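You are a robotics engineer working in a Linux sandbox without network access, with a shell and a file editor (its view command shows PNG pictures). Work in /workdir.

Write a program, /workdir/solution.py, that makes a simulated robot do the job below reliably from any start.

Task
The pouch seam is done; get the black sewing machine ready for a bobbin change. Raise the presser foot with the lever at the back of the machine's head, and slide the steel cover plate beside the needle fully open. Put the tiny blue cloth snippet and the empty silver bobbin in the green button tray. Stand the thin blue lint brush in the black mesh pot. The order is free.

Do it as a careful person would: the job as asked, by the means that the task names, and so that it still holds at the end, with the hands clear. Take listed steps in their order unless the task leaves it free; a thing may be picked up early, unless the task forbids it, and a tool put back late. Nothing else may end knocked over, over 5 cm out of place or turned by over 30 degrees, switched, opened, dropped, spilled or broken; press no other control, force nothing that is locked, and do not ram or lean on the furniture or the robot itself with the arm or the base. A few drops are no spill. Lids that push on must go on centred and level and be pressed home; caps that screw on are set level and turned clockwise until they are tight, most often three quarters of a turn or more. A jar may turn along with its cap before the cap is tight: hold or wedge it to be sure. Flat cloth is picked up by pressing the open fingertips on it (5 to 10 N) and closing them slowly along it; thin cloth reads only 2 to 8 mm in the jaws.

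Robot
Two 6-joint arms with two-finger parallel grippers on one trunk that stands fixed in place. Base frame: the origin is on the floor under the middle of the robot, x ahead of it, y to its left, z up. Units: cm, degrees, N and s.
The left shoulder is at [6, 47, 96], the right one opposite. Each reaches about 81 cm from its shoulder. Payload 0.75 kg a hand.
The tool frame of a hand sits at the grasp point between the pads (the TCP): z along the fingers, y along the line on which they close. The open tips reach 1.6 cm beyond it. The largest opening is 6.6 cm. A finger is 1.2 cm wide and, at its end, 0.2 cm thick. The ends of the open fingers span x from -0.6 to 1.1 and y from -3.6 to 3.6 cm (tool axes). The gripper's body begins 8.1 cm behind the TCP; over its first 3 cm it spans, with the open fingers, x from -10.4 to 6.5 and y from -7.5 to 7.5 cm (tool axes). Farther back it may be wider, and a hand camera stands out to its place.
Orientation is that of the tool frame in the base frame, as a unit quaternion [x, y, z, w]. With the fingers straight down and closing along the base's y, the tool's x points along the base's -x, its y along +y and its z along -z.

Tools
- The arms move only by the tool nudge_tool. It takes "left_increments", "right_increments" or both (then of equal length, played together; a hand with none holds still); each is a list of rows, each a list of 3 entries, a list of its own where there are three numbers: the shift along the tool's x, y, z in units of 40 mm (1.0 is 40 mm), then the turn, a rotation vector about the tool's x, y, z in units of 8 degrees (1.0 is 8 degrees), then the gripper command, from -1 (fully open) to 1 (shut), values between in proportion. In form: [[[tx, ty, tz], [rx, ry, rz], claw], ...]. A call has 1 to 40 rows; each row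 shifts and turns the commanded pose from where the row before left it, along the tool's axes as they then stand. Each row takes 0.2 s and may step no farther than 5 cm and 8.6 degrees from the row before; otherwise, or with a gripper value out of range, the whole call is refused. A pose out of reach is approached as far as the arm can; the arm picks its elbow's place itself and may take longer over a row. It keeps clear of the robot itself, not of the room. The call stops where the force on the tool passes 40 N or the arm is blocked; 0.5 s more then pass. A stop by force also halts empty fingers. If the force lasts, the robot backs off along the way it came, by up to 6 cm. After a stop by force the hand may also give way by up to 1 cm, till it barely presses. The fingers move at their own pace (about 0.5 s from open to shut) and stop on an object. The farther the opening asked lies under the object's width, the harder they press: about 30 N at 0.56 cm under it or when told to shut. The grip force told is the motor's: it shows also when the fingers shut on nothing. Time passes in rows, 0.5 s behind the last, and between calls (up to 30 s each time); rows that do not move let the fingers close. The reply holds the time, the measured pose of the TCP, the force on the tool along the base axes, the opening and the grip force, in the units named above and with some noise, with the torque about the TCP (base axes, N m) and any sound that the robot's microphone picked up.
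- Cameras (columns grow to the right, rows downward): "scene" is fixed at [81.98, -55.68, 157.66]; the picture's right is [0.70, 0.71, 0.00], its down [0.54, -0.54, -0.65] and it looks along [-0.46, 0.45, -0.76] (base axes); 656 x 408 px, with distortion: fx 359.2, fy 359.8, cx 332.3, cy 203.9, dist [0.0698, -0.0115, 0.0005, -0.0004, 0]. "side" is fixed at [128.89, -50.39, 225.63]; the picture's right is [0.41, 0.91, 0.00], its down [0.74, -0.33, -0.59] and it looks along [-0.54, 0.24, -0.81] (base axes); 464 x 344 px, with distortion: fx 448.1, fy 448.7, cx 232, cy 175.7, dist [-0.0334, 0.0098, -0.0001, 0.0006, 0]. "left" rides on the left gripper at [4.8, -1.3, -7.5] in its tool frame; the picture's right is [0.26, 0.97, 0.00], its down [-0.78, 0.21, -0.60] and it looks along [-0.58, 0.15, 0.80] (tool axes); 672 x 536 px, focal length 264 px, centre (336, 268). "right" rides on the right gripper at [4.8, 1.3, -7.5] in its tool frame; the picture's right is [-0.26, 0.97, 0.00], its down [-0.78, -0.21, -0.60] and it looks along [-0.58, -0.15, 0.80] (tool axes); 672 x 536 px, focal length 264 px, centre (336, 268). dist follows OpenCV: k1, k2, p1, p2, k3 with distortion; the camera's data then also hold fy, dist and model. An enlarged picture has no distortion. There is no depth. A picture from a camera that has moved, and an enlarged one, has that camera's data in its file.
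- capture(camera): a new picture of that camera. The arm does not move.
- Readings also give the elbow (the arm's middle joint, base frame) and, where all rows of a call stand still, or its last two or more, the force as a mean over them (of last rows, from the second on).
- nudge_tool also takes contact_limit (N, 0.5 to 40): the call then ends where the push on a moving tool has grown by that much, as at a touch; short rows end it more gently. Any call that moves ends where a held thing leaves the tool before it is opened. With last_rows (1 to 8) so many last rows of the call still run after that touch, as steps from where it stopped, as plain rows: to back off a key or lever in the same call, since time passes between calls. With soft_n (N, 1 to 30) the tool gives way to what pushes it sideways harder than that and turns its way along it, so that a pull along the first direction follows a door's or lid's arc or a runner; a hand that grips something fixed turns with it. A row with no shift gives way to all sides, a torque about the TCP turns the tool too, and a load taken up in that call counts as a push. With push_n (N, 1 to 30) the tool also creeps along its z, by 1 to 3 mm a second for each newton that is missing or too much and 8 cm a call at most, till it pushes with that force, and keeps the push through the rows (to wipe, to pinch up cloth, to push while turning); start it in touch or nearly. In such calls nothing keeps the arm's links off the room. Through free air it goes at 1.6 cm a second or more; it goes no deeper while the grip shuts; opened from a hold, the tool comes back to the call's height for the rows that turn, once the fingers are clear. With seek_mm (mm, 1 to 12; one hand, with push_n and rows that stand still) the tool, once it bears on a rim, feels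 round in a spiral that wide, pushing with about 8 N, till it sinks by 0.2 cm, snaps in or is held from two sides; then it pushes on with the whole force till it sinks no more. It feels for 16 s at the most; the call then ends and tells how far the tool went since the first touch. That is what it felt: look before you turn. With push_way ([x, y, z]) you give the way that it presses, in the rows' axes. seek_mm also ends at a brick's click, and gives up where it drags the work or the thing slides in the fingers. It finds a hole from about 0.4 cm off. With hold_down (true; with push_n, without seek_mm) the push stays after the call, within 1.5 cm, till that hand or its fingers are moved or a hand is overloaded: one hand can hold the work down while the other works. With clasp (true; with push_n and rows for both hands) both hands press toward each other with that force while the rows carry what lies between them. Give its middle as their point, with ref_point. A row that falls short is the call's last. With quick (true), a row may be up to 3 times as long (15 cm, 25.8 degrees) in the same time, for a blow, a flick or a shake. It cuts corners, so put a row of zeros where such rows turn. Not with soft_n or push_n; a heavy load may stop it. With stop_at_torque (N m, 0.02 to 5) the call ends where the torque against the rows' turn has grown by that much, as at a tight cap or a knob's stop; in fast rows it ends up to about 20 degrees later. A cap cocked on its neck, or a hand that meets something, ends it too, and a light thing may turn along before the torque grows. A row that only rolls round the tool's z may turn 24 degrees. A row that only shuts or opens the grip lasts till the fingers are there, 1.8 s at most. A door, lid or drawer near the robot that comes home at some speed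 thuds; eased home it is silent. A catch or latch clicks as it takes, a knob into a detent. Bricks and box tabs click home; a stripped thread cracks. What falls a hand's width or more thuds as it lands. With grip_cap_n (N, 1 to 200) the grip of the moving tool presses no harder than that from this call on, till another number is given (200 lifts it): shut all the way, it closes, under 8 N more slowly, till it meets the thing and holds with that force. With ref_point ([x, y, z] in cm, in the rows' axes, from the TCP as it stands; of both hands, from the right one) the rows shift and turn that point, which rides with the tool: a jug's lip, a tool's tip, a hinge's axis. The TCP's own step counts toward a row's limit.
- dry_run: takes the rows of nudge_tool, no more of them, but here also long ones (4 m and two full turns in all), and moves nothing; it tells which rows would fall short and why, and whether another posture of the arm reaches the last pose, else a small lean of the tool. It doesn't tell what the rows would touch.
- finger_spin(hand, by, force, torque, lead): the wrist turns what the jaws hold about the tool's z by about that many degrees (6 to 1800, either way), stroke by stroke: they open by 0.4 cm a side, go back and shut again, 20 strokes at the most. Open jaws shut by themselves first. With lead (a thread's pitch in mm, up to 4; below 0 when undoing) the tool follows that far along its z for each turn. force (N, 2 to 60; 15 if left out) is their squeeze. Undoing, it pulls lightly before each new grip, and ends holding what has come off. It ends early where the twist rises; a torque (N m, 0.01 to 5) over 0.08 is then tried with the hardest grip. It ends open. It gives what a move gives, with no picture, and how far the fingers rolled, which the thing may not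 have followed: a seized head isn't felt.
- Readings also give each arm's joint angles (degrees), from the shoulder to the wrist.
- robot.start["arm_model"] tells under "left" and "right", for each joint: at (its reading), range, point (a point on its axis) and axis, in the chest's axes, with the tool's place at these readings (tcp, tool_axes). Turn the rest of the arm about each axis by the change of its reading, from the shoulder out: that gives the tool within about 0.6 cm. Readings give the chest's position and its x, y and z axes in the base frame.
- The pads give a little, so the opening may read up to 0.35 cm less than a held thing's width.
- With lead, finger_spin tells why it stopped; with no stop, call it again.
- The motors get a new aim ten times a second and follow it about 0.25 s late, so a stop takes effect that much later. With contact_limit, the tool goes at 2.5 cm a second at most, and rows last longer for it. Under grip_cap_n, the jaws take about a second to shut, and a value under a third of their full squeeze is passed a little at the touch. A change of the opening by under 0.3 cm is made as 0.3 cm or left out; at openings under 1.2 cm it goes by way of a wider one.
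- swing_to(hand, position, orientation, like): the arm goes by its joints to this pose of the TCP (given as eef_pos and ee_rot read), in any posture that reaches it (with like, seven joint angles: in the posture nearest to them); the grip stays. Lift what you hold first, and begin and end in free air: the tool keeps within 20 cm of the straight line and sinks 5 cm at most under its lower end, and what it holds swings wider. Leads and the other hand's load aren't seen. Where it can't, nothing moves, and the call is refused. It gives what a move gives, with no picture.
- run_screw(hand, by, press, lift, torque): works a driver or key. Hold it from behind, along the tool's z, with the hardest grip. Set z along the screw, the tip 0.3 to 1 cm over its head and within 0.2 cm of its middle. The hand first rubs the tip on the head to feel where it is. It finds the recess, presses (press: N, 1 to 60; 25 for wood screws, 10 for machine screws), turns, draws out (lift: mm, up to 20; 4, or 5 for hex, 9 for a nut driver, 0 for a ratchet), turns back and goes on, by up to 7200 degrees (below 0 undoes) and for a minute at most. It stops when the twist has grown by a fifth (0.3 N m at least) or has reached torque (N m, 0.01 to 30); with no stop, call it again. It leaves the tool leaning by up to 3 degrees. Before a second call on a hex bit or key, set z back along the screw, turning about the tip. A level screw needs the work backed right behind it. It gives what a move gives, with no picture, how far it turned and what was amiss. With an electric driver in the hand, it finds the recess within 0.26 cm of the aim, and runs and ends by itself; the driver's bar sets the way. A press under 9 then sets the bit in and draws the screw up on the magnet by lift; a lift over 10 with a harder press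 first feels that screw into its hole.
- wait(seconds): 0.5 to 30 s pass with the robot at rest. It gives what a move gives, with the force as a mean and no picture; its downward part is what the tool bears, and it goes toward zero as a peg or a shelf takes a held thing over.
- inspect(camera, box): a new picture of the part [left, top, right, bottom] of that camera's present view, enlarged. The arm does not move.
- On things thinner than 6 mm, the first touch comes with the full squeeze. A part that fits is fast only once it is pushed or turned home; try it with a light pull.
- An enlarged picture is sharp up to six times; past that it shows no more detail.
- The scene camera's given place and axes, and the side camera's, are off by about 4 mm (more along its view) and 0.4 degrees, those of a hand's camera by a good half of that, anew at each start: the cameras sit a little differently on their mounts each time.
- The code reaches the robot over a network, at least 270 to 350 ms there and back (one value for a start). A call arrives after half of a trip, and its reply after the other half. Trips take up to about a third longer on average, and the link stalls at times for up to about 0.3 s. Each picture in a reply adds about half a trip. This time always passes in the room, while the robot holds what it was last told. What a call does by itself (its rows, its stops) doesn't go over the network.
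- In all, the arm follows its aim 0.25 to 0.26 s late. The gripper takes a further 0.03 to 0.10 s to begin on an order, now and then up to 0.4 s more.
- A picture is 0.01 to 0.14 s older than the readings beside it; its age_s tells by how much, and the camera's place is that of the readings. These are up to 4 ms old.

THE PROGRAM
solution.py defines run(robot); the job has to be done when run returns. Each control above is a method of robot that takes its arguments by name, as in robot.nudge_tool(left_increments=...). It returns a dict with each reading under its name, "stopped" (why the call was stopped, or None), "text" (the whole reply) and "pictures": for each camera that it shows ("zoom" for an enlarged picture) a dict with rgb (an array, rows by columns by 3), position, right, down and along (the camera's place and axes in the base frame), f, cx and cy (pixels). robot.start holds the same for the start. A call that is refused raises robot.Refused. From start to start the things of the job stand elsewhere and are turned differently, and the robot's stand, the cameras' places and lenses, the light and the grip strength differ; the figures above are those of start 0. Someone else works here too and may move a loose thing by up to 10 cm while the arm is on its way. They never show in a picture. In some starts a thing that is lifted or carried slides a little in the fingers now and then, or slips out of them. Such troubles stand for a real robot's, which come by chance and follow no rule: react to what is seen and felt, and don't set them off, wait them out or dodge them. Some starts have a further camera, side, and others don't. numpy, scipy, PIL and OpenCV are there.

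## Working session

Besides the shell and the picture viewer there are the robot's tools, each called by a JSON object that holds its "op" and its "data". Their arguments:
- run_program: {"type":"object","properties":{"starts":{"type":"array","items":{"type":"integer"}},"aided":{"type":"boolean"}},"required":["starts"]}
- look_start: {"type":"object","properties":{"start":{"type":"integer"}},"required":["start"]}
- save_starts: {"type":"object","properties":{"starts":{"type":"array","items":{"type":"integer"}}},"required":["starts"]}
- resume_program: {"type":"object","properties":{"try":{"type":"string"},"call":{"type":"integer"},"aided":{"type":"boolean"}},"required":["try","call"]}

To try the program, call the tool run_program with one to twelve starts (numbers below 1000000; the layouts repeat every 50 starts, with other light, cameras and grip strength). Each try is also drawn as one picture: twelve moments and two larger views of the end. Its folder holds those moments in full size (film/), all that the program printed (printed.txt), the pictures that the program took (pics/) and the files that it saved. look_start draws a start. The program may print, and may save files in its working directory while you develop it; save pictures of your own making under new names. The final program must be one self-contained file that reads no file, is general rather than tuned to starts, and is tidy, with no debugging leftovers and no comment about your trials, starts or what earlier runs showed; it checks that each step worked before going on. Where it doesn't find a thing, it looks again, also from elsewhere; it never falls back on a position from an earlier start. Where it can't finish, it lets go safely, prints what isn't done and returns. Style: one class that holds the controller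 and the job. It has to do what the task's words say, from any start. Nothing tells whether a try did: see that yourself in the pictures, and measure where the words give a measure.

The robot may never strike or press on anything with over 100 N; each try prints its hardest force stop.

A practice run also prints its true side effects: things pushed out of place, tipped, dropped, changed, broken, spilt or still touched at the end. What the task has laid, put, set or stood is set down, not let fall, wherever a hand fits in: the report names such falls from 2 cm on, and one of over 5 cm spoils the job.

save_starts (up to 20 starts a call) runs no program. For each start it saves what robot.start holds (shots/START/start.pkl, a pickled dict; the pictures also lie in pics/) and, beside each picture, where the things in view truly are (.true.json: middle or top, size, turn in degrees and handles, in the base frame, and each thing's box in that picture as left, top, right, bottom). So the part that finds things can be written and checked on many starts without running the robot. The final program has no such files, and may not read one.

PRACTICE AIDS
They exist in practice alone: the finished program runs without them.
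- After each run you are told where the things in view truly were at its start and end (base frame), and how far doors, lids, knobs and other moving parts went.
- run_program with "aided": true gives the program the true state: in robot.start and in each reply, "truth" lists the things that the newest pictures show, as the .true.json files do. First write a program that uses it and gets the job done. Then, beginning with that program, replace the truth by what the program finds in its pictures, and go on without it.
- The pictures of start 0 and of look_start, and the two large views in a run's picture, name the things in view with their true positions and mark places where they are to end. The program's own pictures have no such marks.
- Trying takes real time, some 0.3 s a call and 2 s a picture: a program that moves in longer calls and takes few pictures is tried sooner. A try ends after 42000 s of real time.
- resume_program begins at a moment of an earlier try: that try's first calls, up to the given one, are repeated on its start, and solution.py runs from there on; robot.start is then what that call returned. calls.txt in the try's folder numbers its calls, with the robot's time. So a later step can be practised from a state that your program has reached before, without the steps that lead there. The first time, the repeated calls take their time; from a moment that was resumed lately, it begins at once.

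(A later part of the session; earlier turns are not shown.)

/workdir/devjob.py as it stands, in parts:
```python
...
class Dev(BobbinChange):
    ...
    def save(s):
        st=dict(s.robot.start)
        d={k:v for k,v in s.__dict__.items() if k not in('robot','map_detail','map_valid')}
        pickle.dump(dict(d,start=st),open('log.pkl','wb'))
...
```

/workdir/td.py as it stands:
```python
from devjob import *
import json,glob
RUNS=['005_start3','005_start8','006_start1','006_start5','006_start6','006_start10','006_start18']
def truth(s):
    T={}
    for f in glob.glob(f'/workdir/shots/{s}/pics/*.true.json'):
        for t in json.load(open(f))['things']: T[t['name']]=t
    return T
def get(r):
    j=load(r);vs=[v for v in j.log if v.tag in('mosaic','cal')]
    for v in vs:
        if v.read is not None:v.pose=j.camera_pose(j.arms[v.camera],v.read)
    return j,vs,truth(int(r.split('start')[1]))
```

View /workdir/runs/037_start31/film.png

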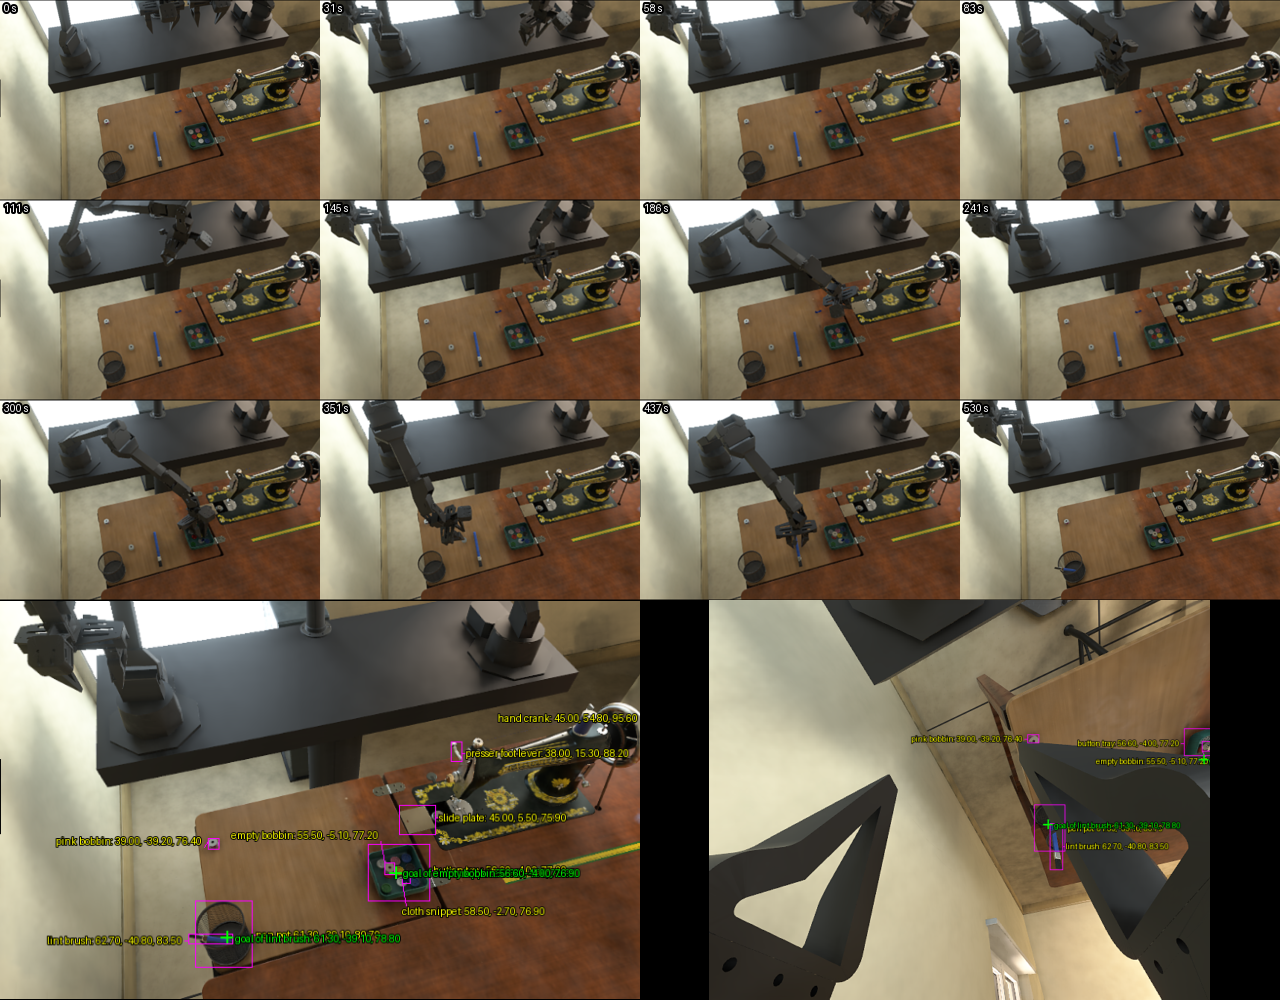

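```bash
cd /workdir && cp solution.py final_v2.py && cat runs/038_start32/printed.txt; ls runs/038_start32/pics | grep png | tr '\n' ' '; echo; sed -n 1,12p runs/038_start32/calls.txt | cut -c1-220; grep -n -i "stop" runs/038_start35/calls.txt | cut -c1-260 | head
```

```text
Not done: put the empty bobbin in the tray
000_left.png 000_right.png 000_scene.png 000_side.png 004_zoom.png 005_zoom.png 006_zoom.png 008_zoom.png 009_zoom.png 010_zoom.png 011_zoom.png 015_left.png 018_left.png 021_left.png 024_left.png 026_left.png 029_left.png 032_left.png 037_right.png 040_right.png 043_right.png 046_right.png 049_right.png 052_right.png 055_right.png 114_left.png 133_left.png 141_right.png 143_right.png 145_zoom.png 146_right.png 156_right.png 159_right.png 161_zoom.png 162_right.png 164_zoom.png 165_right.png 170_right.png 177_zoom.png 178_right.png 181_zoom.png 182_right.png 190_right.png 192_right.png 194_right.png 196_zoom.png 197_right.png 201_zoom.png 202_right.png 216_right.png 218_right.png 220_zoom.png 221_right.png 224_zoom.png 225_right.png 233_zoom.png 234_right.png 237_zoom.png 238_right.png 244_right.png 247_zoom.png 248_zoom.png 249_zoom.png 250_zoom.png 251_zoom.png 252_zoom.png 253_zoom.png 256_right.png 259_right.png 261_right.png 263_right.png 265_right.png 268_right.png 270_right.png 272_right.png 274_right.png 277_right.png 279_right.png 281_right.png 283_zoom.png 284_right.png 286_zoom.png 287_right.png 296_zoom.png 297_right.png 299_zoom.png 300_right.png 307_right.png 310_zoom.png 311_zoom.png 312_zoom.png 313_zoom.png 314_zoom.png 315_zoom.png 316_zoom.png 317_zoom.png 321_right.png 325_zoom.png 326_zoom.png 327_zoom.png 328_zoom.png 329_zoom.png 330_zoom.png 331_zoom.png 333_right.png 335_right.png 337_right.png 339_right.png 341_right.png 344_right.png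 346_right.png 348_right.png 351_right.png 353_right.png 357_zoom.png 358_zoom.png 359_zoom.png 360_zoom.png 361_zoom.png 362_zoom.png 363_zoom.png 368_right.png 371_zoom.png 372_zoom.png 373_zoom.png 374_zoom.png 375_zoom.png 376_zoom.png 377_zoom.png 380_right.png 382_right.png 384_right.png 386_right.png 388_right.png 390_right.png 393_right.png 396_right.png 399_right.png 401_right.png 404_zoom.png 405_zoom.png 406_zoom.png 407_zoom.png 408_zoom.png 409_zoom.png 410_zoom.png 
1 6.5 s nudge_tool
2 10.6 s nudge_tool
3 10.9 s inspect
4 11.5 s inspect
5 12.1 s inspect
6 12.6 s inspect
7 13.2 s inspect
8 13.7 s inspect
9 14.2 s inspect
10 20.1 s nudge_tool
11 22.4 s nudge_tool
12 22.8 s capture
```

View /workdir/runs/038_start32/film.png

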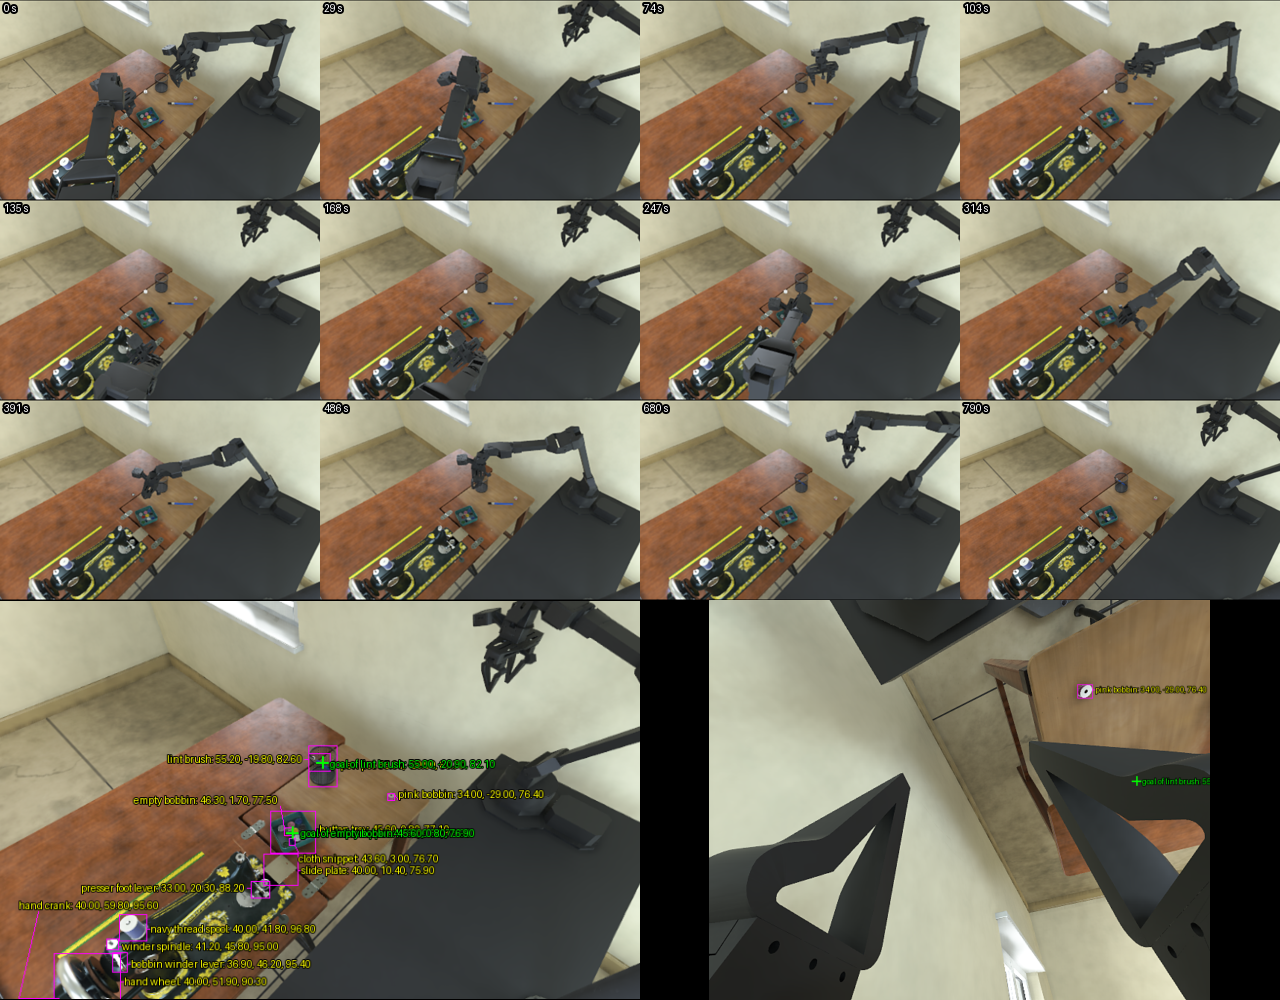

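```bash
cd /workdir && cat src/f_job.py
```

```text
    # --------------------------------------------------------- the machine

    def at_machine(self, place, axes, point):
        """The tool pose that puts a point of the hand at a place of the machine."""
        return self.frame(self.things["machine"]) @ self.pose(place, axes) @ self.pose(-point)

    def lever_pose(self, angle):
        paddle = LEVER_PIVOT + self.turn("y", angle) @ (LEVER_PADDLE - LEVER_PIVOT)
        return self.at_machine(paddle, self.pointing(0, 55), PAD)

    def lever_angle(self):
        """The lever's angle, if its paddle is between the left pads."""
        pads = self.carry(np.linalg.inv(self.frame(self.things["machine"])) @ self.where(self.left), PAD)
        now, down = pads - LEVER_PIVOT, LEVER_PADDLE - LEVER_PIVOT
        return self.heading([-now[2], -now[0]]) - self.heading([-down[2], -down[0]])

    def pinch_lever(self, angle):
        """Closes the left fingers where the paddle is at this angle; True if it is there."""
        arm, grip = self.left, self.lever_pose(angle)
        self.settle(arm, grip @ self.pose([0, 0, -4]), within=0.3)
        self.settle(arm, grip)
        return 0.8 < self.jaws(arm, 0) < 1.5

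    def leave_lever(self):
        self.ease_off(self.left)
        self.say(self.left, "eased")
        self.jaws(self.left, 3.0)
        self.say(self.left, "let go")
        self.glide(self.left, self.where(self.left) @ self.pose([0, 0, -4.5]))

    def swing_lever(self):
        """Draws the pinched paddle along its arc until it meets its stop."""
        for _ in range(18):
            angle = self.lever_angle()
            step = 12 if angle < LEVER_SWING - 22 else 5
            self.glide(self.left, self.lever_pose(angle + step / 2), self.lever_pose(angle + step), step=0.5)
            self.debug("lever", self.lever_angle(), np.linalg.norm(self.reading["left_force"]))
            stalled = angle > LEVER_SWING - 8 and self.lever_angle() < angle + 2
            pressed = self.lever_angle() > LEVER_SWING - 3 and np.linalg.norm(self.reading["left_force"]) > 30
            if stalled or pressed or self.width(self.left) < 0.4:
                break

    def raise_foot(self):
        arm = self.left
        self.take_turn(arm)
        arm.opening = 3.0
        if not self.travel(arm, self.lever_pose(40) @ self.pose([0, 0, -7])):
            return False
        for angle in (0, 0, 25, 50):
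            if self.pinch_lever(angle):
                self.swing_lever()
                self.leave_lever()
                if self.pinch_lever(LEVER_SWING):
                    self.leave_lever()
                    return True
            self.leave_lever()
        return False

    def plate_travel(self):
        """How far the cover plate stands open; None if no hand can see it."""
        target = self.carry(self.frame(self.things["machine"]), [0, -2.5, BED_TOP])
        for heading in (40, 90, 0):
            choices = [self.outlook(arm, target, heading) for arm in self.arms.values()]
            choice = min(filter(None, choices), key=lambda choice: choice.cost, default=None)
            view = choice and self.view_from(choice.arm, choice.pose)
            travel = view and self.see_plate(view)
            if travel is not None:
                return travel
        return None

    def plate_touch(self, arm, along, like=None):
        """The best pose with a shut fingertip on the plate's track, turned little against another."""
        options = []
        for angles in itertools.product(range(-10, 111, 10), range(10, 46, 5), range(-180, 180, 15)):
            axes = self.pointing(*angles)
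            cost = angles[1] / 90 if like is None else 2 * np.sum((axes - like[:3, :3]) ** 2)
            if cost < 2:
                corner = TIP - [TIP_HALF * np.sign(axes[2, 0]), 0, 0]
                options.append(self.option(cost, self.at_machine([0.6, along, BED_TOP], axes, corner)))
        return self.best(arm, options, self.hand_points(arm, 0), self.solids(), 0.5, 2.5)

    def plate_stroke(self, travel):
        """With which arm and between which poses to draw the plate out, or part of the way where room is short."""
        start, rest = min(-1.6, 1.6 - travel), PLATE_TRAVEL - travel + 1.0
        strokes = []
        for arm in self.arms.values():
            first = self.plate_touch(arm, start)
            for length, cost in ((rest, 0), (min(rest, 3.4), 2)):
                last = first and self.plate_touch(arm, start - length, first.pose)
                if last is not None:
                    cost += first.cost + last.cost
                    strokes.append(self.option(cost, first.pose, last.pose, arm=arm, length=length))
        return min(strokes, key=lambda stroke: stroke.cost, default=None)

    def press_down(self, arm, force):
        return {"push_n": force, "push_way": (-self.read_pose(arm)[2, :3]).tolist()}

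    def draw_plate(self, stroke, force):
        """Presses the shut fingertips on the plate and draws them along its track."""
        arm, (first, last) = stroke.arm, stroke.poses
        self.debug("stroke", arm.name, stroke.cost, stroke.length, force)
        self.take_turn(arm)
        arm.opening = 0
        if not self.travel(arm, self.shifted(self.between(first, last, 2.5 / stroke.length), [0, 0, 3.5])):
            return
        if self.settle(arm, self.shifted(first, [0, 0, 1.0]), within=0.2):
            self.settle(arm, self.shifted(first, [0, 0, 0.1]), within=0.15, tries=2)
            self.jaws(arm, *[0] * 6, **self.press_down(arm, force))
            self.say(arm, "press %s" % first[:3, 3])
            for share in (0.3, 0.6, 0.9, 1, 1, 1):
                goal = self.between(first, last, share)
                goal[2, 3] = self.where(arm)[2, 3]
                if self.distance(arm, goal) > 0.3 and not self.glide(arm, goal, step=0.3, **self.press_down(arm, force)):
                    break
            self.say(arm, "drag %s" % last[:3, 3])
            self.glide(arm, self.shifted(self.where(arm), [0, -0.5, 1.0]), step=0.4)
            self.say(arm, "off")
        self.settle(arm, self.shifted(self.where(arm), [0, 0, 3]), within=0.6)

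    def open_plate(self):
        """Draws the plate out until it is seen at the end of its track, or comes no farther just short of it."""
        force = 12
        for _ in range(5):
            before = self.plate_travel() if self.plate_open is None else self.plate_open
            stroke = None if before is None else self.plate_stroke(before)
            if stroke is None:
                break
            self.plate_open = None
            self.draw_plate(stroke, force)
            self.plate_open = travel = self.plate_travel()
            if travel is None:
                break
            if travel > PLATE_TRAVEL - 0.12 or min(before, travel) > NEARLY_OPEN:
                return True
            if travel < min(before + stroke.length - 1, NEARLY_OPEN - 0.2):
                force = min(force + 6, 28)
        return False

    # ------------------------------------------------- taking and carrying

    def grip_pose(self, place, axes, level, opening=0.0, point=PINCH):
        """The tool pose with a point of the jaws over a place and its lowest fingertip at a level."""
        pose = self.pose([*place, 0], axes) @ self.pose(-point)
        lowest = TIP - np.sign(axes[2]) * [TIP_HALF, opening / 2, 0]
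        return self.shifted(pose, [0, 0, level - self.carry(pose, lowest)[2]])

    def best_grip(self, name, options, least=-0.1):
        """The best of these grips that keeps out of the tray; those like one that has missed count as worse."""
        for option in options:
            option.cost += sum(np.all(np.less(self.gap(option.pose, pose), (2, 12))) for pose in self.missed)
        solids = [(*shape, False) for *shape, _ in self.solids(but=[name])]
        return self.best(self.right, options, self.hand_points(self.right, OPENING[name]), solids, least, 1.5)

    def holds(self, name):
        low, high = HELD_WIDTH[name]
        return low < self.width(self.right) < high

    def has_lost(self):
        """Whether what was held is surely gone; thin cloth may still hang in jaws that read as shut."""
        return self.held.name != "snippet" and not self.holds(self.held.name)

    def lower_to(self, pose):
        """Brings the right hand straight down to a pose; False if something is in the way."""
        return (self.settle(self.right, self.shifted(pose, [0, 0, 1.5]), within=0.15)
                and self.settle(self.right, pose, within=0.15, tries=3))

    @staticmethod
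    def cloth_point(axes):
        """The point of the fingertips to set on cloth: their middle, or nearer their low corners if they lean."""
        return TIP - [np.clip(2 * axes[2, 0], -0.5, 0.5), 0, 0]

    def cloth_miss(self):
        """The level shift that would bring the pressed fingertips onto the cloth that shows between them."""
        view, pose = self.shoot("right"), self.where(self.right)
        point = self.carry(pose, self.cloth_point(pose))
        point[2] = self.carry(pose, TIP)[2] - TIP_HALF * abs(pose[2, 0]) + 0.1
        across, steps = np.cross(pose[:3, 1], [0, 0, 1]), np.linspace(-1.2, 1.2, 49)
        pixels = self.project(view, [[point + step * across + along * pose[:3, 1] for step in steps]
                                     for along in np.linspace(-0.7, 0.7, 8)])
        blue = cv2.remap(self.blueness(view.rgb).astype(np.float32), pixels.astype(np.float32), None, cv2.INTER_LINEAR)
        return across * (blue * steps).sum() / max(blue.sum(), 20)

    def pinch_cloth(self):
        """Presses the fingertips on the snippet, anew if they came down on its edge, and draws them together."""
        arm = self.right
        for tries_left in (2, 1, 0):
            self.jaws(arm, *[arm.opening] * 5, **self.press_down(arm, 5))
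            miss = self.cloth_miss()
            self.say(arm, "press miss %s" % miss)
            if np.linalg.norm(miss) < max(0.22, 0.55 - abs(self.where(arm)[2, 0])) or not tries_left:
                break
            pose = self.shifted(self.where(arm), miss - [0, 0, 0.05])
            self.settle(arm, self.shifted(self.where(arm), [0, 0, 4]), within=0.8)
            self.lower_to(pose)
        self.jaws(arm, *np.linspace(arm.opening, 0, 8), 0, 0, 0, grip_cap_n=CLOTH_SQUEEZE, **self.press_down(arm, 5))

    def pick(self, name, grip, points):
        """Takes a thing and lifts it; False if it has been moved meanwhile or doesn't come along."""
        arm, place = self.right, self.things[name].place
        arm.opening = OPENING[name]
        self.debug("grip", name, grip.pose[2, :3], grip.cost, getattr(grip, "room", None), place)
        for height in (POT_HEIGHT + 2, 4):
            arrived = self.travel(arm, self.shifted(grip.pose, [0, 0, height]))
            if self.has_moved(name):
                self.say(arm, "MOVED %s" % height)
                return False
        pose = self.shifted(grip.pose, [*(self.things[name].place - place), 0])
        self.missed.append(pose)
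        if not (arrived and self.lower_to(pose)):
            self.say(arm, "BLOCKED %s" % pose[:3, 3])
            self.ease_off(arm)
            self.settle(arm, self.shifted(self.where(arm), [0, 0, 6]), within=0.8)
            self.note(self.overview())
            return False
        self.say(arm, "at %s" % pose[:3, 3])
        if name == "snippet":
            self.pinch_cloth()
        else:
            self.jaws(arm, 0)
        self.say(arm, "shut")
        if self.holds(name):
            self.held = SimpleNamespace(name=name, points=points, origin=pose)
            self.settle(arm, self.shifted(pose, [0, 0, 3]), within=0.8, step=0.6)
            self.say(arm, "lifted")
        if self.held is None or self.has_lost():
            self.release(name)
            return False
        self.missed.clear()
        del self.things[name]
        return True

    def release(self, name, backward=False):
        """Opens the fingers and draws them away, upward or along their own line."""
        arm, self.held = self.right, None
        self.debug("excess", arm.excess)
        self.ease_off(arm)
        self.say(arm, "eased")
        if name == "snippet":
            self.jaws(arm, 0, 0, 0, grip_cap_n=CLOTH_SQUEEZE / 2)
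            self.jaws(arm, *np.repeat([0.55, 0.9, 1.3], 3))
        self.jaws(arm, OPENING[name] - 0.4, grip_cap_n=FULL_SQUEEZE)
        here = self.where(arm)
        self.settle(arm, here @ self.pose([0, 0, -RETREAT]) if backward else self.shifted(here, [0, 0, 4]), within=0.8)

    def put_back(self):
        """Sets what is held down where it was taken."""
        arm, held = self.right, self.held
        if not self.has_lost():
            self.travel(arm, self.shifted(held.origin, [0, 0, 3]))
            self.settle(arm, self.shifted(held.origin, [0, 0, 0.2]), within=0.2)
        self.release(held.name)

    def deliver(self, vessel, plan, height):
        """Lowers what is held into a vessel, by the spot that a plan gives; None if that fails."""
        arm, checked = self.right, False
        for _ in range(5):
            spot = plan()
            if spot is None:
                break
            self.debug("spot", vessel, spot.cost, spot.room, self.things[vessel].place)
            above = self.shifted(spot.pose, [0, 0, height])
            arrived = self.travel(arm, above)
            if self.has_lost():
                self.say(arm, "LOST")
                break
            moved = self.has_moved(vessel)
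            self.say(arm, "over %s %s" % (arrived, moved))
            if moved is None and not checked:
                checked = self.find(vessel) is not None
                if not checked:
                    break
            elif arrived and not moved:
                self.settle(arm, spot.pose, within=0.25, step=1.0, tries=3)
                if self.distance(arm, spot.pose) < 1.6 and not self.has_moved(vessel):
                    self.say(arm, "down")
                    return spot
                self.settle(arm, above, within=0.6)
        self.put_back()
        return None

    # ------------------------------------------------------------ the tray

    def tray_spot(self, name, up=None):
        """How to hold the hand to set a thing down in the tray, if it may be with this way in the hand up."""
        arm, tray = self.right, self.things["tray"]
        options = []
        for cell in np.ndindex(5, 5):
            offset = self.turn("z", tray.yaw)[:2, :2] @ (np.array(cell) - 2) * 1.1
            place = tray.place + offset
            colours = np.concatenate([self.ring(tray.view, place, radius, BUTTON_TOP) for radius in (0.5, 1.0)])
            cost = colours.std(axis=0).mean() if name == "bobbin" else 0
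            cost += np.sum(offset ** 2) / 12
            cost += 3 * sum(np.linalg.norm(offset - other) < 2.2 for other in self.tray_spots)
            for swerve, lean, drop in itertools.product((0, -20, 20), range(0, 61, 10), (0.4, 1.0, 1.5)):
                axes = self.pointing(self.bearing(arm, place) + swerve, lean)
                tipping = 0 if up is None else 7 * np.linalg.norm(axes[2] - up)
                options.append(self.option(cost + lean / 45 + 2 * drop + tipping,
                                           self.grip_pose(place, axes, BUTTON_TOP + drop), offset=offset))
        return self.best(arm, options, self.hand_points(arm, 3.0), self.solids(but=[name]), 0.2, 1.5)

    def tray_stroke(self, name):
        """How to draw the tray from inside clear of a thing; None if there is no need or no room for it."""
        arm, tray, points = self.right, self.things["tray"], self.hand_points(self.right, 0)
        reach = 1.2 if name == "snippet" else 0
        thing = self.carry(self.frame(self.things[name], TOP), [[-reach, 0, 0], [0, 0, 0], [reach, 0, 0]])
        walls = [(self.frame(tray), *SHAPES["tray"][0][1:])]
        if self.clearance(np.eye(4), thing, walls) > FINGER_ROOM:
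            return None
        machine, options = self.frame(self.things["machine"]), []
        others = self.solids(but=["tray"]) + [(machine, (3.1, PLATE_TRAVEL + 3.2), 0, BED_TOP, False)]
        for turn, length in itertools.product(range(0, 360, 90), (1.0, 1.5, 2.0)):
            moving = self.frame(tray, TOP) @ self.pose([0, 0, 0], self.turn("z", turn))
            way, front = moving[:3, 0], [[TRAY_SIDE / 2 + length, aside, 0] for aside in np.linspace(-4.7, 4.7, 20)]
            on_leaf = self.carry(np.linalg.inv(machine) @ moving, [length, 0, 0])[:2] - LEAF_MIDDLE
            if (self.clearance(self.pose(-length * way), thing, walls) < FINGER_ROOM + 0.2
                    or self.clearance(moving, np.array(front), others) < 0.3 or (np.abs(on_leaf) > LEAF_HALF - 3).any()
                    or np.linalg.norm(self.tray_shift + length * way) > TRAY_LEEWAY):
                continue
            for swerve, lean in itertools.product((0, -20, 20), range(0, 41, 10)):
                axes = self.pointing(self.bearing(arm, tray.place) + swerve, lean)
                pose = self.grip_pose(tray.place, axes, BUTTON_TOP + 0.7)
                places = self.carry(np.linalg.inv(moving) @ pose, points)
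                free = TRAY_SIDE / 2 - 0.3 - places[places[:, 2] < TRAY_HEIGHT, 0].max()
                options.append(self.option(abs(length - 1.5) + lean / 45, pose, self.shifted(pose, (free + length) * way),
                                           shift=length * way))
        return self.best(arm, options, points, self.solids(but=["tray"]), 0.5)

    def draw_tray(self, stroke):
        """Sets the shut fingers into the tray and draws it along by its wall."""
        arm, (first, last) = self.right, stroke.poses
        self.debug("draw tray", stroke.shift, stroke.cost)
        arm.opening = 0
        if not self.travel(arm, self.shifted(first, [0, 0, 4])) or self.has_moved("tray"):
            return
        self.tray_shift += stroke.shift
        if self.settle(arm, first, within=0.25):
            self.settle(arm, last, within=0.25, step=0.4, tries=2)
            self.say(arm, "drawn %s" % last[:3, 3])
            self.settle(arm, self.shifted(self.where(arm), -stroke.shift), within=0.5)
        self.settle(arm, self.shifted(self.where(arm), [0, 0, 4]), within=0.8)

    def snippet_grip(self):
        """The grip on the snippet, closing along it if there is room."""
        snippet, options = self.things["snippet"], []
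        for turn, lean in itertools.product(range(0, 360, 10), range(-30, 61, 5)):
            axes = self.pointing(snippet.yaw + turn, lean)
            pose = self.grip_pose(snippet.place, axes, TOP + 0.05, point=self.cloth_point(axes))
            askew = abs(math.cos(math.radians(turn)))
            options.append(self.option(abs(lean) / 45 + max(0, abs(lean) - 25) / 8 + 6 * askew, pose))
        return self.best_grip("snippet", options)

    def bobbin_grip(self):
        """The grip on the bobbin, if it may be at the lean that the tray will need."""
        spot, options = self.tray_spot("bobbin"), []
        for heading, bank, lean in itertools.product(range(0, 360, 15), (0, -12, 12, -22, 22), range(-30, 56, 5)):
            axes = self.turn("z", heading) @ self.turn("x", bank) @ self.pointing(0, lean)
            tipping = 0 if spot is None else 5 * np.linalg.norm(axes[2] - spot.pose[2, :3])
            level = TOP + (0.05 if bank else 0.2)
            pose = self.grip_pose(self.things["bobbin"].place, axes, level, OPENING["bobbin"] - 0.6)
            options.append(self.option(abs(lean) / 90 + abs(bank) / 10 + tipping, pose))
        return self.best_grip("bobbin", options)

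    def stow(self, name):
        """Puts the snippet or the bobbin in the tray."""
        points = TIP + np.array(list(itertools.product((-1, 1), (-1, 1), (-0.5, 0.6))))
        for _ in range(8):
            tray = self.find("tray")
            if tray is None:
                return False
            if self.in_tray(name):
                del self.tray_before[name]
                return True
            if self.find(name) is None:
                return any("tray" in self.note(self.look_at("tray", aside)) and self.in_tray(name)
                           for aside in (50, -50))
            stroke = self.tray_stroke(name)
            if stroke is not None:
                self.draw_tray(stroke)
                continue
            grip = self.bobbin_grip() if name == "bobbin" else self.snippet_grip()
            if grip is None:
                return False
            picked = self.pick(name, grip, points)
            self.tray_before[name] = tray
            if picked:
                up = grip.pose[2, :3] if name == "bobbin" else None
                spot = self.deliver("tray", partial(self.tray_spot, name, up), 4)
                if spot is not None:
                    self.release(name)
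                    self.tray_spots.append(spot.offset)
        return False

    # ------------------------------------------------------------ the brush

    def lying(self, brush):
        return self.frame(brush, TOP + BRUSH_HEIGHT / 2)

    def brush_grip(self, along, lean, roll, skew=0, bank=0):
        """A grip across the brush, with the brush's pose in the hand once the jaws have squared it."""
        spot = self.lying(self.things["brush"]) @ self.pose([along, 0, 0], self.turn("z", skew))
        axes = spot[:3, :3] @ self.turn("x", bank) @ self.pointing(180, lean, roll)
        pose = self.grip_pose(spot[:2, 3], axes, TOP + (0.05 if bank else 0.12), OPENING["brush"] - 0.6)
        return self.option(abs(lean) / 45 + abs(skew) / 15 + abs(bank) / 10, pose,
                           hold=np.linalg.inv(pose) @ spot @ self.pose([-along, 0, 0]), layout=None)

    def brush_points(self, frame):
        return self.carry(frame, [[along, 0, 0] for along in np.linspace(-BRUSH_LENGTH / 2, BRUSH_LENGTH / 2, 16)])

    def pot_spot(self, hold):
        """How to hold the hand to stand the brush on the pot's floor, bristles up, best with the pot left in sight."""
        arm, pot = self.right, self.things["pot"]
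        options, sight = [], np.linspace([*pot.place, TOP + POT_HEIGHT / 2], self.plain_view("scene").pose[:3, 3], 60)
        for swerve, tilt in itertools.product(range(-105, 106, 15), (-10, 0, 10, 20)):
            standing = self.turn("z", self.bearing(arm, pot.place) + swerve) @ self.turn("y", -90 - tilt)
            brush = self.pose([*pot.place, POT_FLOOR + 4.6], standing) @ self.pose([BRUSH_LENGTH / 2 - 4.5, 0, 0])
            pose = brush @ np.linalg.inv(hold)
            above = self.shifted(pose, [0, 0, POT_HEIGHT + 2])
            hiding = max(0, 11 - np.linalg.norm(sight - self.carry(above, [0, 0, -12]), axis=1).min())
            options.append(self.option(abs(tilt) / 20 + hiding / 4, pose, above, pose @ self.pose([0, 0, -RETREAT])))
        return self.best(arm, options, self.hand_points(arm, OPENING["brush"]), self.solids(but=["brush"]), 0.8)

    def standing_holds(self):
        """The ways to hold the brush near its bristles that let it be stood in the pot, each with its cost."""
        holds = []
        for along, lean, roll in itertools.product((4.6, 3.0), range(-10, 51, 10), (0, 180)):
            grip = self.brush_grip(along, lean, roll)
            spot = self.pot_spot(grip.hold)
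            if spot is not None:
                holds.append((grip.hold, grip.cost + spot.cost + (4.6 - along) / 3))
        return holds

    def standing_grip(self, brush, holds):
        """The best grip that takes a brush lying thus in one of these holds."""
        options = [self.option(cost, self.lying(brush) @ np.linalg.inv(hold), hold=hold, layout=None)
                   for hold, cost in holds]
        return self.best_grip("brush", options, 0.3)

    def free_layouts(self):
        """Free places on the leaf to lay the brush with its bristles toward the arm, the handiest first."""
        machine, layouts = self.frame(self.things["machine"]), []
        walls = [(frame, half, rounding, math.inf, False) for frame, half, rounding, *_ in self.solids(but=["brush"])]
        for x, y, swerve in itertools.product(range(-12, 13, 3), range(-15, 16, 3), range(-90, 91, 30)):
            place = self.carry(machine, [*(LEAF_MIDDLE + [x, y]), 0])[:2]
            layout = SimpleNamespace(place=place, yaw=self.bearing(self.right, place) + 180 + swerve)
            points = self.brush_points(self.frame(layout, TOP))
            room = min(self.clearance(np.eye(4), points, walls),
                       (LEAF_HALF - np.abs(self.carry(np.linalg.inv(machine), points)[:, :2] - LEAF_MIDDLE)).min())
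            layout.cost = np.linalg.norm(place - self.things["brush"].place) / 12 + abs(swerve) / 90 + max(0, 4 - room)
            if room > 2:
                layouts.append(layout)
        return sorted(layouts, key=lambda layout: layout.cost)

    def turning_grip(self, holds):
        """A grip to lay the brush down again, turned so that it can be taken in one of these holds."""
        grips, others = [], self.solids(but=["brush"])
        for along, *angles in itertools.product((0, -2.5, 2.5, -5, 5), range(-40, 41, 10), (0, 180), (0, -25, 25),
                                                (0, -15, 15)):
            grip = self.best_grip("brush", [self.brush_grip(along, *angles)])
            if grip is not None and self.clearance(np.eye(4), self.brush_points(grip.pose @ grip.hold), others) > 0.7:
                grip.cost += abs(along) / 4
                grips.append(grip)
        grips, turns = sorted(grips, key=lambda grip: grip.cost)[:60], []
        for layout in self.free_layouts():
            then = self.standing_grip(layout, holds)
            lay = then and self.best_grip("brush", [
                self.option(grip.cost, self.lying(layout) @ np.linalg.inv(grip.hold), grip=grip)
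                for grip in grips], 0.5)
            if lay is not None:
                turns.append(self.option(lay.cost + then.cost + layout.cost, lay.grip.pose, lay.pose,
                                         hold=lay.grip.hold, layout=layout))
            if len(turns) == 20:
                break
        return min(turns, key=lambda turn: turn.cost, default=None)

    def brush_stands(self):
        """Whether a hand's view and the scene camera's show the brush in the pot."""
        pot = self.find("pot")
        if pot is None or "brush" in self.things:
            return False
        self.park(self.right)
        return self.in_pot([pot.view, self.look_closely("scene", np.array([*pot.place, TOP + 6]), 12)])

    def stand_brush(self):
        for _ in range(7):
            if self.pot_filled and self.brush_stands():
                return True
            if self.find("pot") is None or self.find("brush") is None:
                return False
            self.pot_filled, holds = False, self.standing_holds()
            grip = self.standing_grip(self.things["brush"], holds) or self.turning_grip(holds)
            if grip is None:
                return False
            if not self.pick("brush", grip, self.brush_points(grip.hold)):
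                continue
            if grip.layout is not None:
                self.held.origin = grip.poses[1]
                self.put_back()
                self.things["brush"] = grip.layout
                continue
            if self.deliver("pot", partial(self.pot_spot, grip.hold), POT_HEIGHT + 2) is not None:
                self.release("brush", backward=True)
            self.pot_filled = True
        return False

    # ------------------------------------------------------------- the job

    def strays(self, names):
        """Which of these things lie on the table after all."""
        for name in names:
            self.things.pop(name, None)
        seen = self.note(self.overview())
        return [name for name in names if name in seen & self.things.keys() and name in self.note(self.look_at(name))]

    def attempt(self, action, *arguments):
        """What an action gives; None if the robot refuses one of its calls."""
        try:
            return action(*arguments)
        except self.robot.Refused as refusal:
            print("Refused:", refusal)
            return None

    def work(self):
        steps = {"foot": self.raise_foot, "plate": self.open_plate, "snippet": partial(self.stow, "snippet"),
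                 "bobbin": partial(self.stow, "bobbin"), "brush": self.stand_brush}
        undone = list(steps)
        surveyed = any(self.attempt(self.survey, shift) for shift in ([0, 0, 0], [2, -3, 3], [-2, 2, 1]))
        self.debug({name: (thing.place, round(thing.yaw)) for name, thing in self.things.items()})
        for _ in range(3):
            if not (surveyed and undone):
                break
            for name in list(undone):
                if self.attempt(steps[name]):
                    undone.remove(name)
                if self.held is not None:
                    self.attempt(self.put_back)
                self.debug("==", name, name not in undone, self.reading["clock"])
            undone += self.attempt(self.strays, [name for name in OPENING if name not in undone]) or []
            self.longest_span = STRETCHED_SPAN
        for arm in self.arms.values():
            self.attempt(self.park, arm)
        print("Not done: " + "; ".join(STEPS[name] for name in undone) if undone else "All done.")
```

```bash
cd /workdir && python - <<'E'
from PIL import Image, ImageDraw
names=['221_right','225_right','234_right','238_right','244_right','307_right']
W=Image.new('RGB',(672*3,536*2))
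for i,n in enumerate(names):
    im=Image.open(f'runs/038_start32/pics/{n}.png').convert('RGB'); ImageDraw.Draw(im).text((5,5),n,fill='yellow'); W.paste(im,(672*(i%3),536*(i//3)))
W.save('v/a.png')
E
cat src/e_look.py; grep -n "def in_tray" -A45 src/*.py | head -80; cat rp.py; cat t31.py
```

```text
    # ------------------------------------------------------ looking around

    def park(self, arm):
        """Takes a hand out of the way, and out of the scene camera's view."""
        stances = [self.stance(*WAYPOINT[arm.name]), self.stance(*PARKED[arm.name])]
        for _ in range(3):
            if self.distance(arm, stances[1]) < 4:
                break
            if "machine" not in self.things or self.travel(arm, stances[0]):
                self.swing(arm, *stances)
            else:
                self.settle(arm, self.where(arm) @ self.pose([0, 0, -4]), within=0.8)

    def take_turn(self, arm):
        """Leaves the room over the table to one arm."""
        self.park(self.left if arm is self.right else self.right)

    def look_closely(self, camera, point, radius):
        """An enlarged view of the room round a point."""
        plain = self.plain_view(camera)
        size = np.array(plain.rgb.shape[1::-1])
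        across = 2 * radius * plain.lens[0, 0] / np.linalg.norm(point - plain.pose[:3, 3])
        tile = size * np.clip(across / size[1], 1 / 6, 1)
        corner = np.clip(self.project(plain, point) - tile / 2, 0, size - tile)
        return self.shoot(camera, [*corner, *(corner + tile)])

    def hand_view(self, arm):
        view = self.shoot(arm.name)
        self.locate(view)
        return view

    def survey(self, shift):
        """Maps the table, and finds the true places of the hands, the machine and the loose things."""
        views = [self.overview()]
        self.map_detail, self.map_valid = self.grain(views[0], self.grid)
        for arm in (self.left, self.right):
            self.swing(arm, self.stance(*WAYPOINT[arm.name]))
            for stance in OUTLOOKS[arm.name]:
                self.swing(arm, self.shifted(self.stance(*stance), shift))
                views.append(self.hand_view(arm))
            self.park(arm)
        for view in views[1:]:
            view.pose = self.camera_pose(self.arms[view.camera], view.read)
        machine = self.see_machine(views)
        if machine is None or min(len(arm.fixes) for arm in self.arms.values()) < 3:
            return False
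        self.things["machine"] = machine
        self.note(views[0])
        return True

    def outlook(self, arm, target, heading):
        """The best pose from which a hand sees a point from close by, looking about this way."""
        options = [self.option((swerve / 50) ** 2 + abs(lean - 15) / 30 + (far - 15) / 6,
                               self.stance(target, heading + swerve, lean) @ self.pose([-1, 0, -far]), arm=arm)
                   for swerve in range(-75, 76, 25) for lean in (15, 25, 35, 45) for far in (15, 21)]
        sight = np.linspace(arm.mount[:3, 3], [1, 0, 9], 12)
        return self.best(arm, options, np.r_[self.outline(arm, FULL_OPENING), sight], self.solids(), 2.0)

    def view_from(self, arm, pose):
        """A hand's view from a pose; None if it can't get there."""
        self.take_turn(arm)
        if self.held is None:
            arm.opening = FULL_OPENING
        return self.hand_view(arm) if self.travel(arm, pose) else None

    def look_at(self, name, aside=0):
        """A close view of a thing's last place; None if there is none to be had."""
        target = np.array([*self.things[name].place, TOP + (7 if name == "pot" else 1)])
        choice = self.outlook(self.right, target, self.bearing(self.right, target) + aside)
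        return choice and self.view_from(self.right, choice.pose)

    def overview(self):
        """The scene camera's view of the table, with both hands out of its way."""
        self.park(self.left)
        self.park(self.right)
        return self.mosaic("scene")

    def search(self, name):
        """Looks over the whole table until a thing turns up."""
        return name in self.note(self.overview()) or any(
            name in self.note(self.view_from(self.right, self.stance(*stance))) for stance in SWEEP)

    def find(self, name):
        """A thing as it lies now, from close by or else from two searches; None if it is nowhere to be seen."""
        for aside in (0, 50, -50, 0, 50):
            known = self.things.get(name)
            close = known is not None and name in self.note(self.look_at(name, aside))
            if aside > 0 and not close:
                continue
            if not (close or self.search(name)):
                return None
            if known is not None and (close or aside < 0) and np.linalg.norm(self.things[name].place - known.place) < 4:
                return self.things[name]
        return None

    def has_moved(self, name):
        """Whether a thing has left its place or another has come near; None if the cameras don't show it."""
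        before = {known: thing.place for known, thing in self.things.items()}
        seen = self.note(self.look_closely("scene", np.array([*before[name], TOP + 3]), 18))
        seen |= self.note(self.shoot("right"))
        if name not in self.things or np.linalg.norm(self.things[name].place - before[name]) > 1.2:
            return True
        for known, thing in self.things.items():
            shift = np.linalg.norm(thing.place - before.get(known, thing.place))
            if shift > 2.5 and self.inside(thing.place, name, 18):
                return True
        return False if name in seen else None
src/c_find.py:225:    def in_tray(self, name):
src/c_find.py-226-        """Whether the newest view of the tray shows the bobbin, or blue cloth that an earlier one lacks."""
src/c_find.py-227-        if name in self.things or name not in self.tray_before:
src/c_find.py-228-            return False
src/c_find.py-229-        tray, before = self.things["tray"], self.tray_before[name]
src/c_find.py-230-        grid, old_grid = (self.make_grid(seen.place - 7, seen.place + 7, 0.1) for seen in (tray, before))
src/c_find.py-231-        if name == "bobbin":
src/c_find.py-232-            places = [place for height in (0.6, 1.2)
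src/c_find.py-233-                      for place, _ in self.flanges(tray.view, grid, BUTTON_TOP + height, 0.55)]
src/c_find.py-234-        else:
src/c_find.py-235-            blue, old = (self.footprint(view, cells, self.blueness(view.rgb), BUTTON_TOP - TOP)[:140, :140]
src/c_find.py-236-                         for view, cells in ((tray.view, grid), (before.view, old_grid)))
src/c_find.py-237-            new = blue > cv2.dilate(old, np.ones((7, 7)))
src/c_find.py-238-            places = [patch.place for patch in self.patches(new, grid) if patch.area > 0.2]
src/c_find.py-239-        return any(self.inside(place, "tray", TRAY_SIDE / 2 - 0.4) for place in places)
src/c_find.py-240-
src/c_find.py-241-    def in_pot(self, views):
src/c_find.py-242-        """Whether the views agree on a blue handle that rises from the pot's floor to its rim."""
src/c_find.py-243-        square = itertools.product(np.arange(-3.6, 3.7, 0.4), repeat=2)
src/c_find.py-244-        disc = np.array([cell for cell in square if math.hypot(*cell) < 3.7])
src/c_find.py-245-        rise = np.linspace(0.1, 0.95, 10)[:, None, None, None]
src/c_find.py-246-        places = self.things["pot"].place + (1 - rise) * disc[:, None] + rise * disc[None]
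src/c_find.py-247-        lines = np.concatenate([places, np.broadcast_to(POT_FLOOR + rise * 8.5, places[..., :1].shape)], axis=-1)
src/c_find.py-248-        shares = []
src/c_find.py-249-        for view in views:
src/c_find.py-250-            slack = int(view.lens[0, 0] / np.linalg.norm(view.pose[:3, 3] - lines[5, 0, 0])) | 1
src/c_find.py-251-            blue = cv2.dilate(self.blueness(view.rgb).astype(np.uint8), np.ones((slack, slack)))
src/c_find.py-252-            pixels = self.project(view, lines).reshape(len(rise) * len(disc), -1, 2).astype(np.float32)
src/c_find.py-253-            shares.append(cv2.remap(blue, pixels, None, cv2.INTER_NEAREST).reshape(len(rise), -1).mean(axis=0))
src/c_find.py-254-        self.debug("in pot", [share.max() for share in shares], np.min(shares, axis=0).max())
src/c_find.py-255-        return np.min(shares, axis=0).max() >= 0.6
src/c_find.py-256-
src/c_find.py-257-    def note(self, view):
src/c_find.py-258-        """Takes in the loose things that a view shows, and gives their names."""
src/c_find.py-259-        if view is None:
src/c_find.py-260-            return set()
src/c_find.py-261-        front = self.things["machine"].place[1] + 9
src/c_find.py-262-        grid, seen = self.make_grid(WORK_AREA[0], [WORK_AREA[1, 0], front], 0.1), set()
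src/c_find.py-263-
src/c_find.py-264-        def record(name, thing):
src/c_find.py-265-            if thing is None:
src/c_find.py-266-                return
src/c_find.py-267-            thing.view, known = view, self.things.get(name)
src/c_find.py-268-            distant = view.read is not None and np.linalg.norm(view.pose[:3, 3] - [*thing.place, TOP]) > 38
src/c_find.py-269-            clear = name != "tray" or (thing.score > CLEAR_FIT and not distant)
src/c_find.py-270-            same = known is not None and np.linalg.norm(thing.place - known.place) < 1.2
"""offline replay of the pictures of an unaided run"""
import sys,glob,json,pickle,re,os
from PIL import Image
from job import *
np.set_printoptions(precision=2,suppress=True,linewidth=200)
def pic(f):
    d=json.load(open(f[:-4]+'.json'));d['rgb']=np.array(Image.open(f).convert('RGB'));return d
class R(BobbinChange):
    def debug(s,*a):pass
    def say(s,*a):pass
def replay(run,upto=999):
    st=int(run.split('start')[1])
    start=pickle.load(open(f'shots/{st}/start.pkl','rb'))
    fs=[f for f in sorted(glob.glob(f'runs/{run}/pics/*.png')) if not os.path.basename(f).startswith('000')]
    zs=iter([f for f in fs if 'zoom' in f])
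    rob=SimpleNamespace(start=start,inspect=lambda **k:{'pictures':{'zoom':pic(next(zs))}})
    j=R(rob);m=j.mosaic('scene');j.map_detail,j.map_valid=j.grain(m,j.grid)
    hs=[f for f in fs if 'zoom' not in f];views=[m]
    for f in hs[:14]:
        v=j.make_view(f[:-4].split('_')[-1],pic(f));j.locate(v);views.append(v)
    for v in views[1:]:v.pose=j.camera_pose(j.arms[v.camera],v.read)
    j.things['machine']=j.see_machine(views);j.note(m);j.m=m
    return j,hs[14:]
"""t31 run i... : show logged views"""
from td import *
from PIL import Image
j=load(sys.argv[1]);ims=[]
g=j.make_grid(WORK_AREA[0],[WORK_AREA[1,0],j.things['machine'].place[1]+9],0.1)
for i in map(int,sys.argv[2:]):
    v=j.log[i];im=cv2.resize(v.rgb,(int(v.rgb.shape[1]*536/v.rgb.shape[0]),536));cv2.putText(im,str(i),(5,25),0,.8,(255,255,0),2)
    ims.append(np.pad(im,((0,0),(0,max(0,672-im.shape[1])),(0,0)))[:,(max(0,im.shape[1]-672))//2:][:,:672])
    rim=j.outline_fit(j.edges(v,g,TOP+POT_HEIGHT),g,j.circle(POT_RADIUS),j.circle(POT_RADIUS-.3));foot=j.outline_fit(j.edges(v,g,TOP+.3),g,j.circle(POT_RADIUS))
    print(i,v.camera,v.reading['clock'],v.pose[:3,3],[t['centre'] for t in v.truth or [] if t['name']=='pen pot'],[(p,round(float(s),2)) for p,s in j.peaks((rim+foot)/2,g,.15,4)[:2]],[(p,round(float(s),2)) for p,s in j.peaks(rim,g,.15,4)[:1]])
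while len(ims)%3 and len(ims)>3:ims.append(ims[0]*0)
Image.fromarray(np.vstack([np.hstack(ims[k:k+3]) for k in range(0,len(ims),3)])).save('v/a.png')
```

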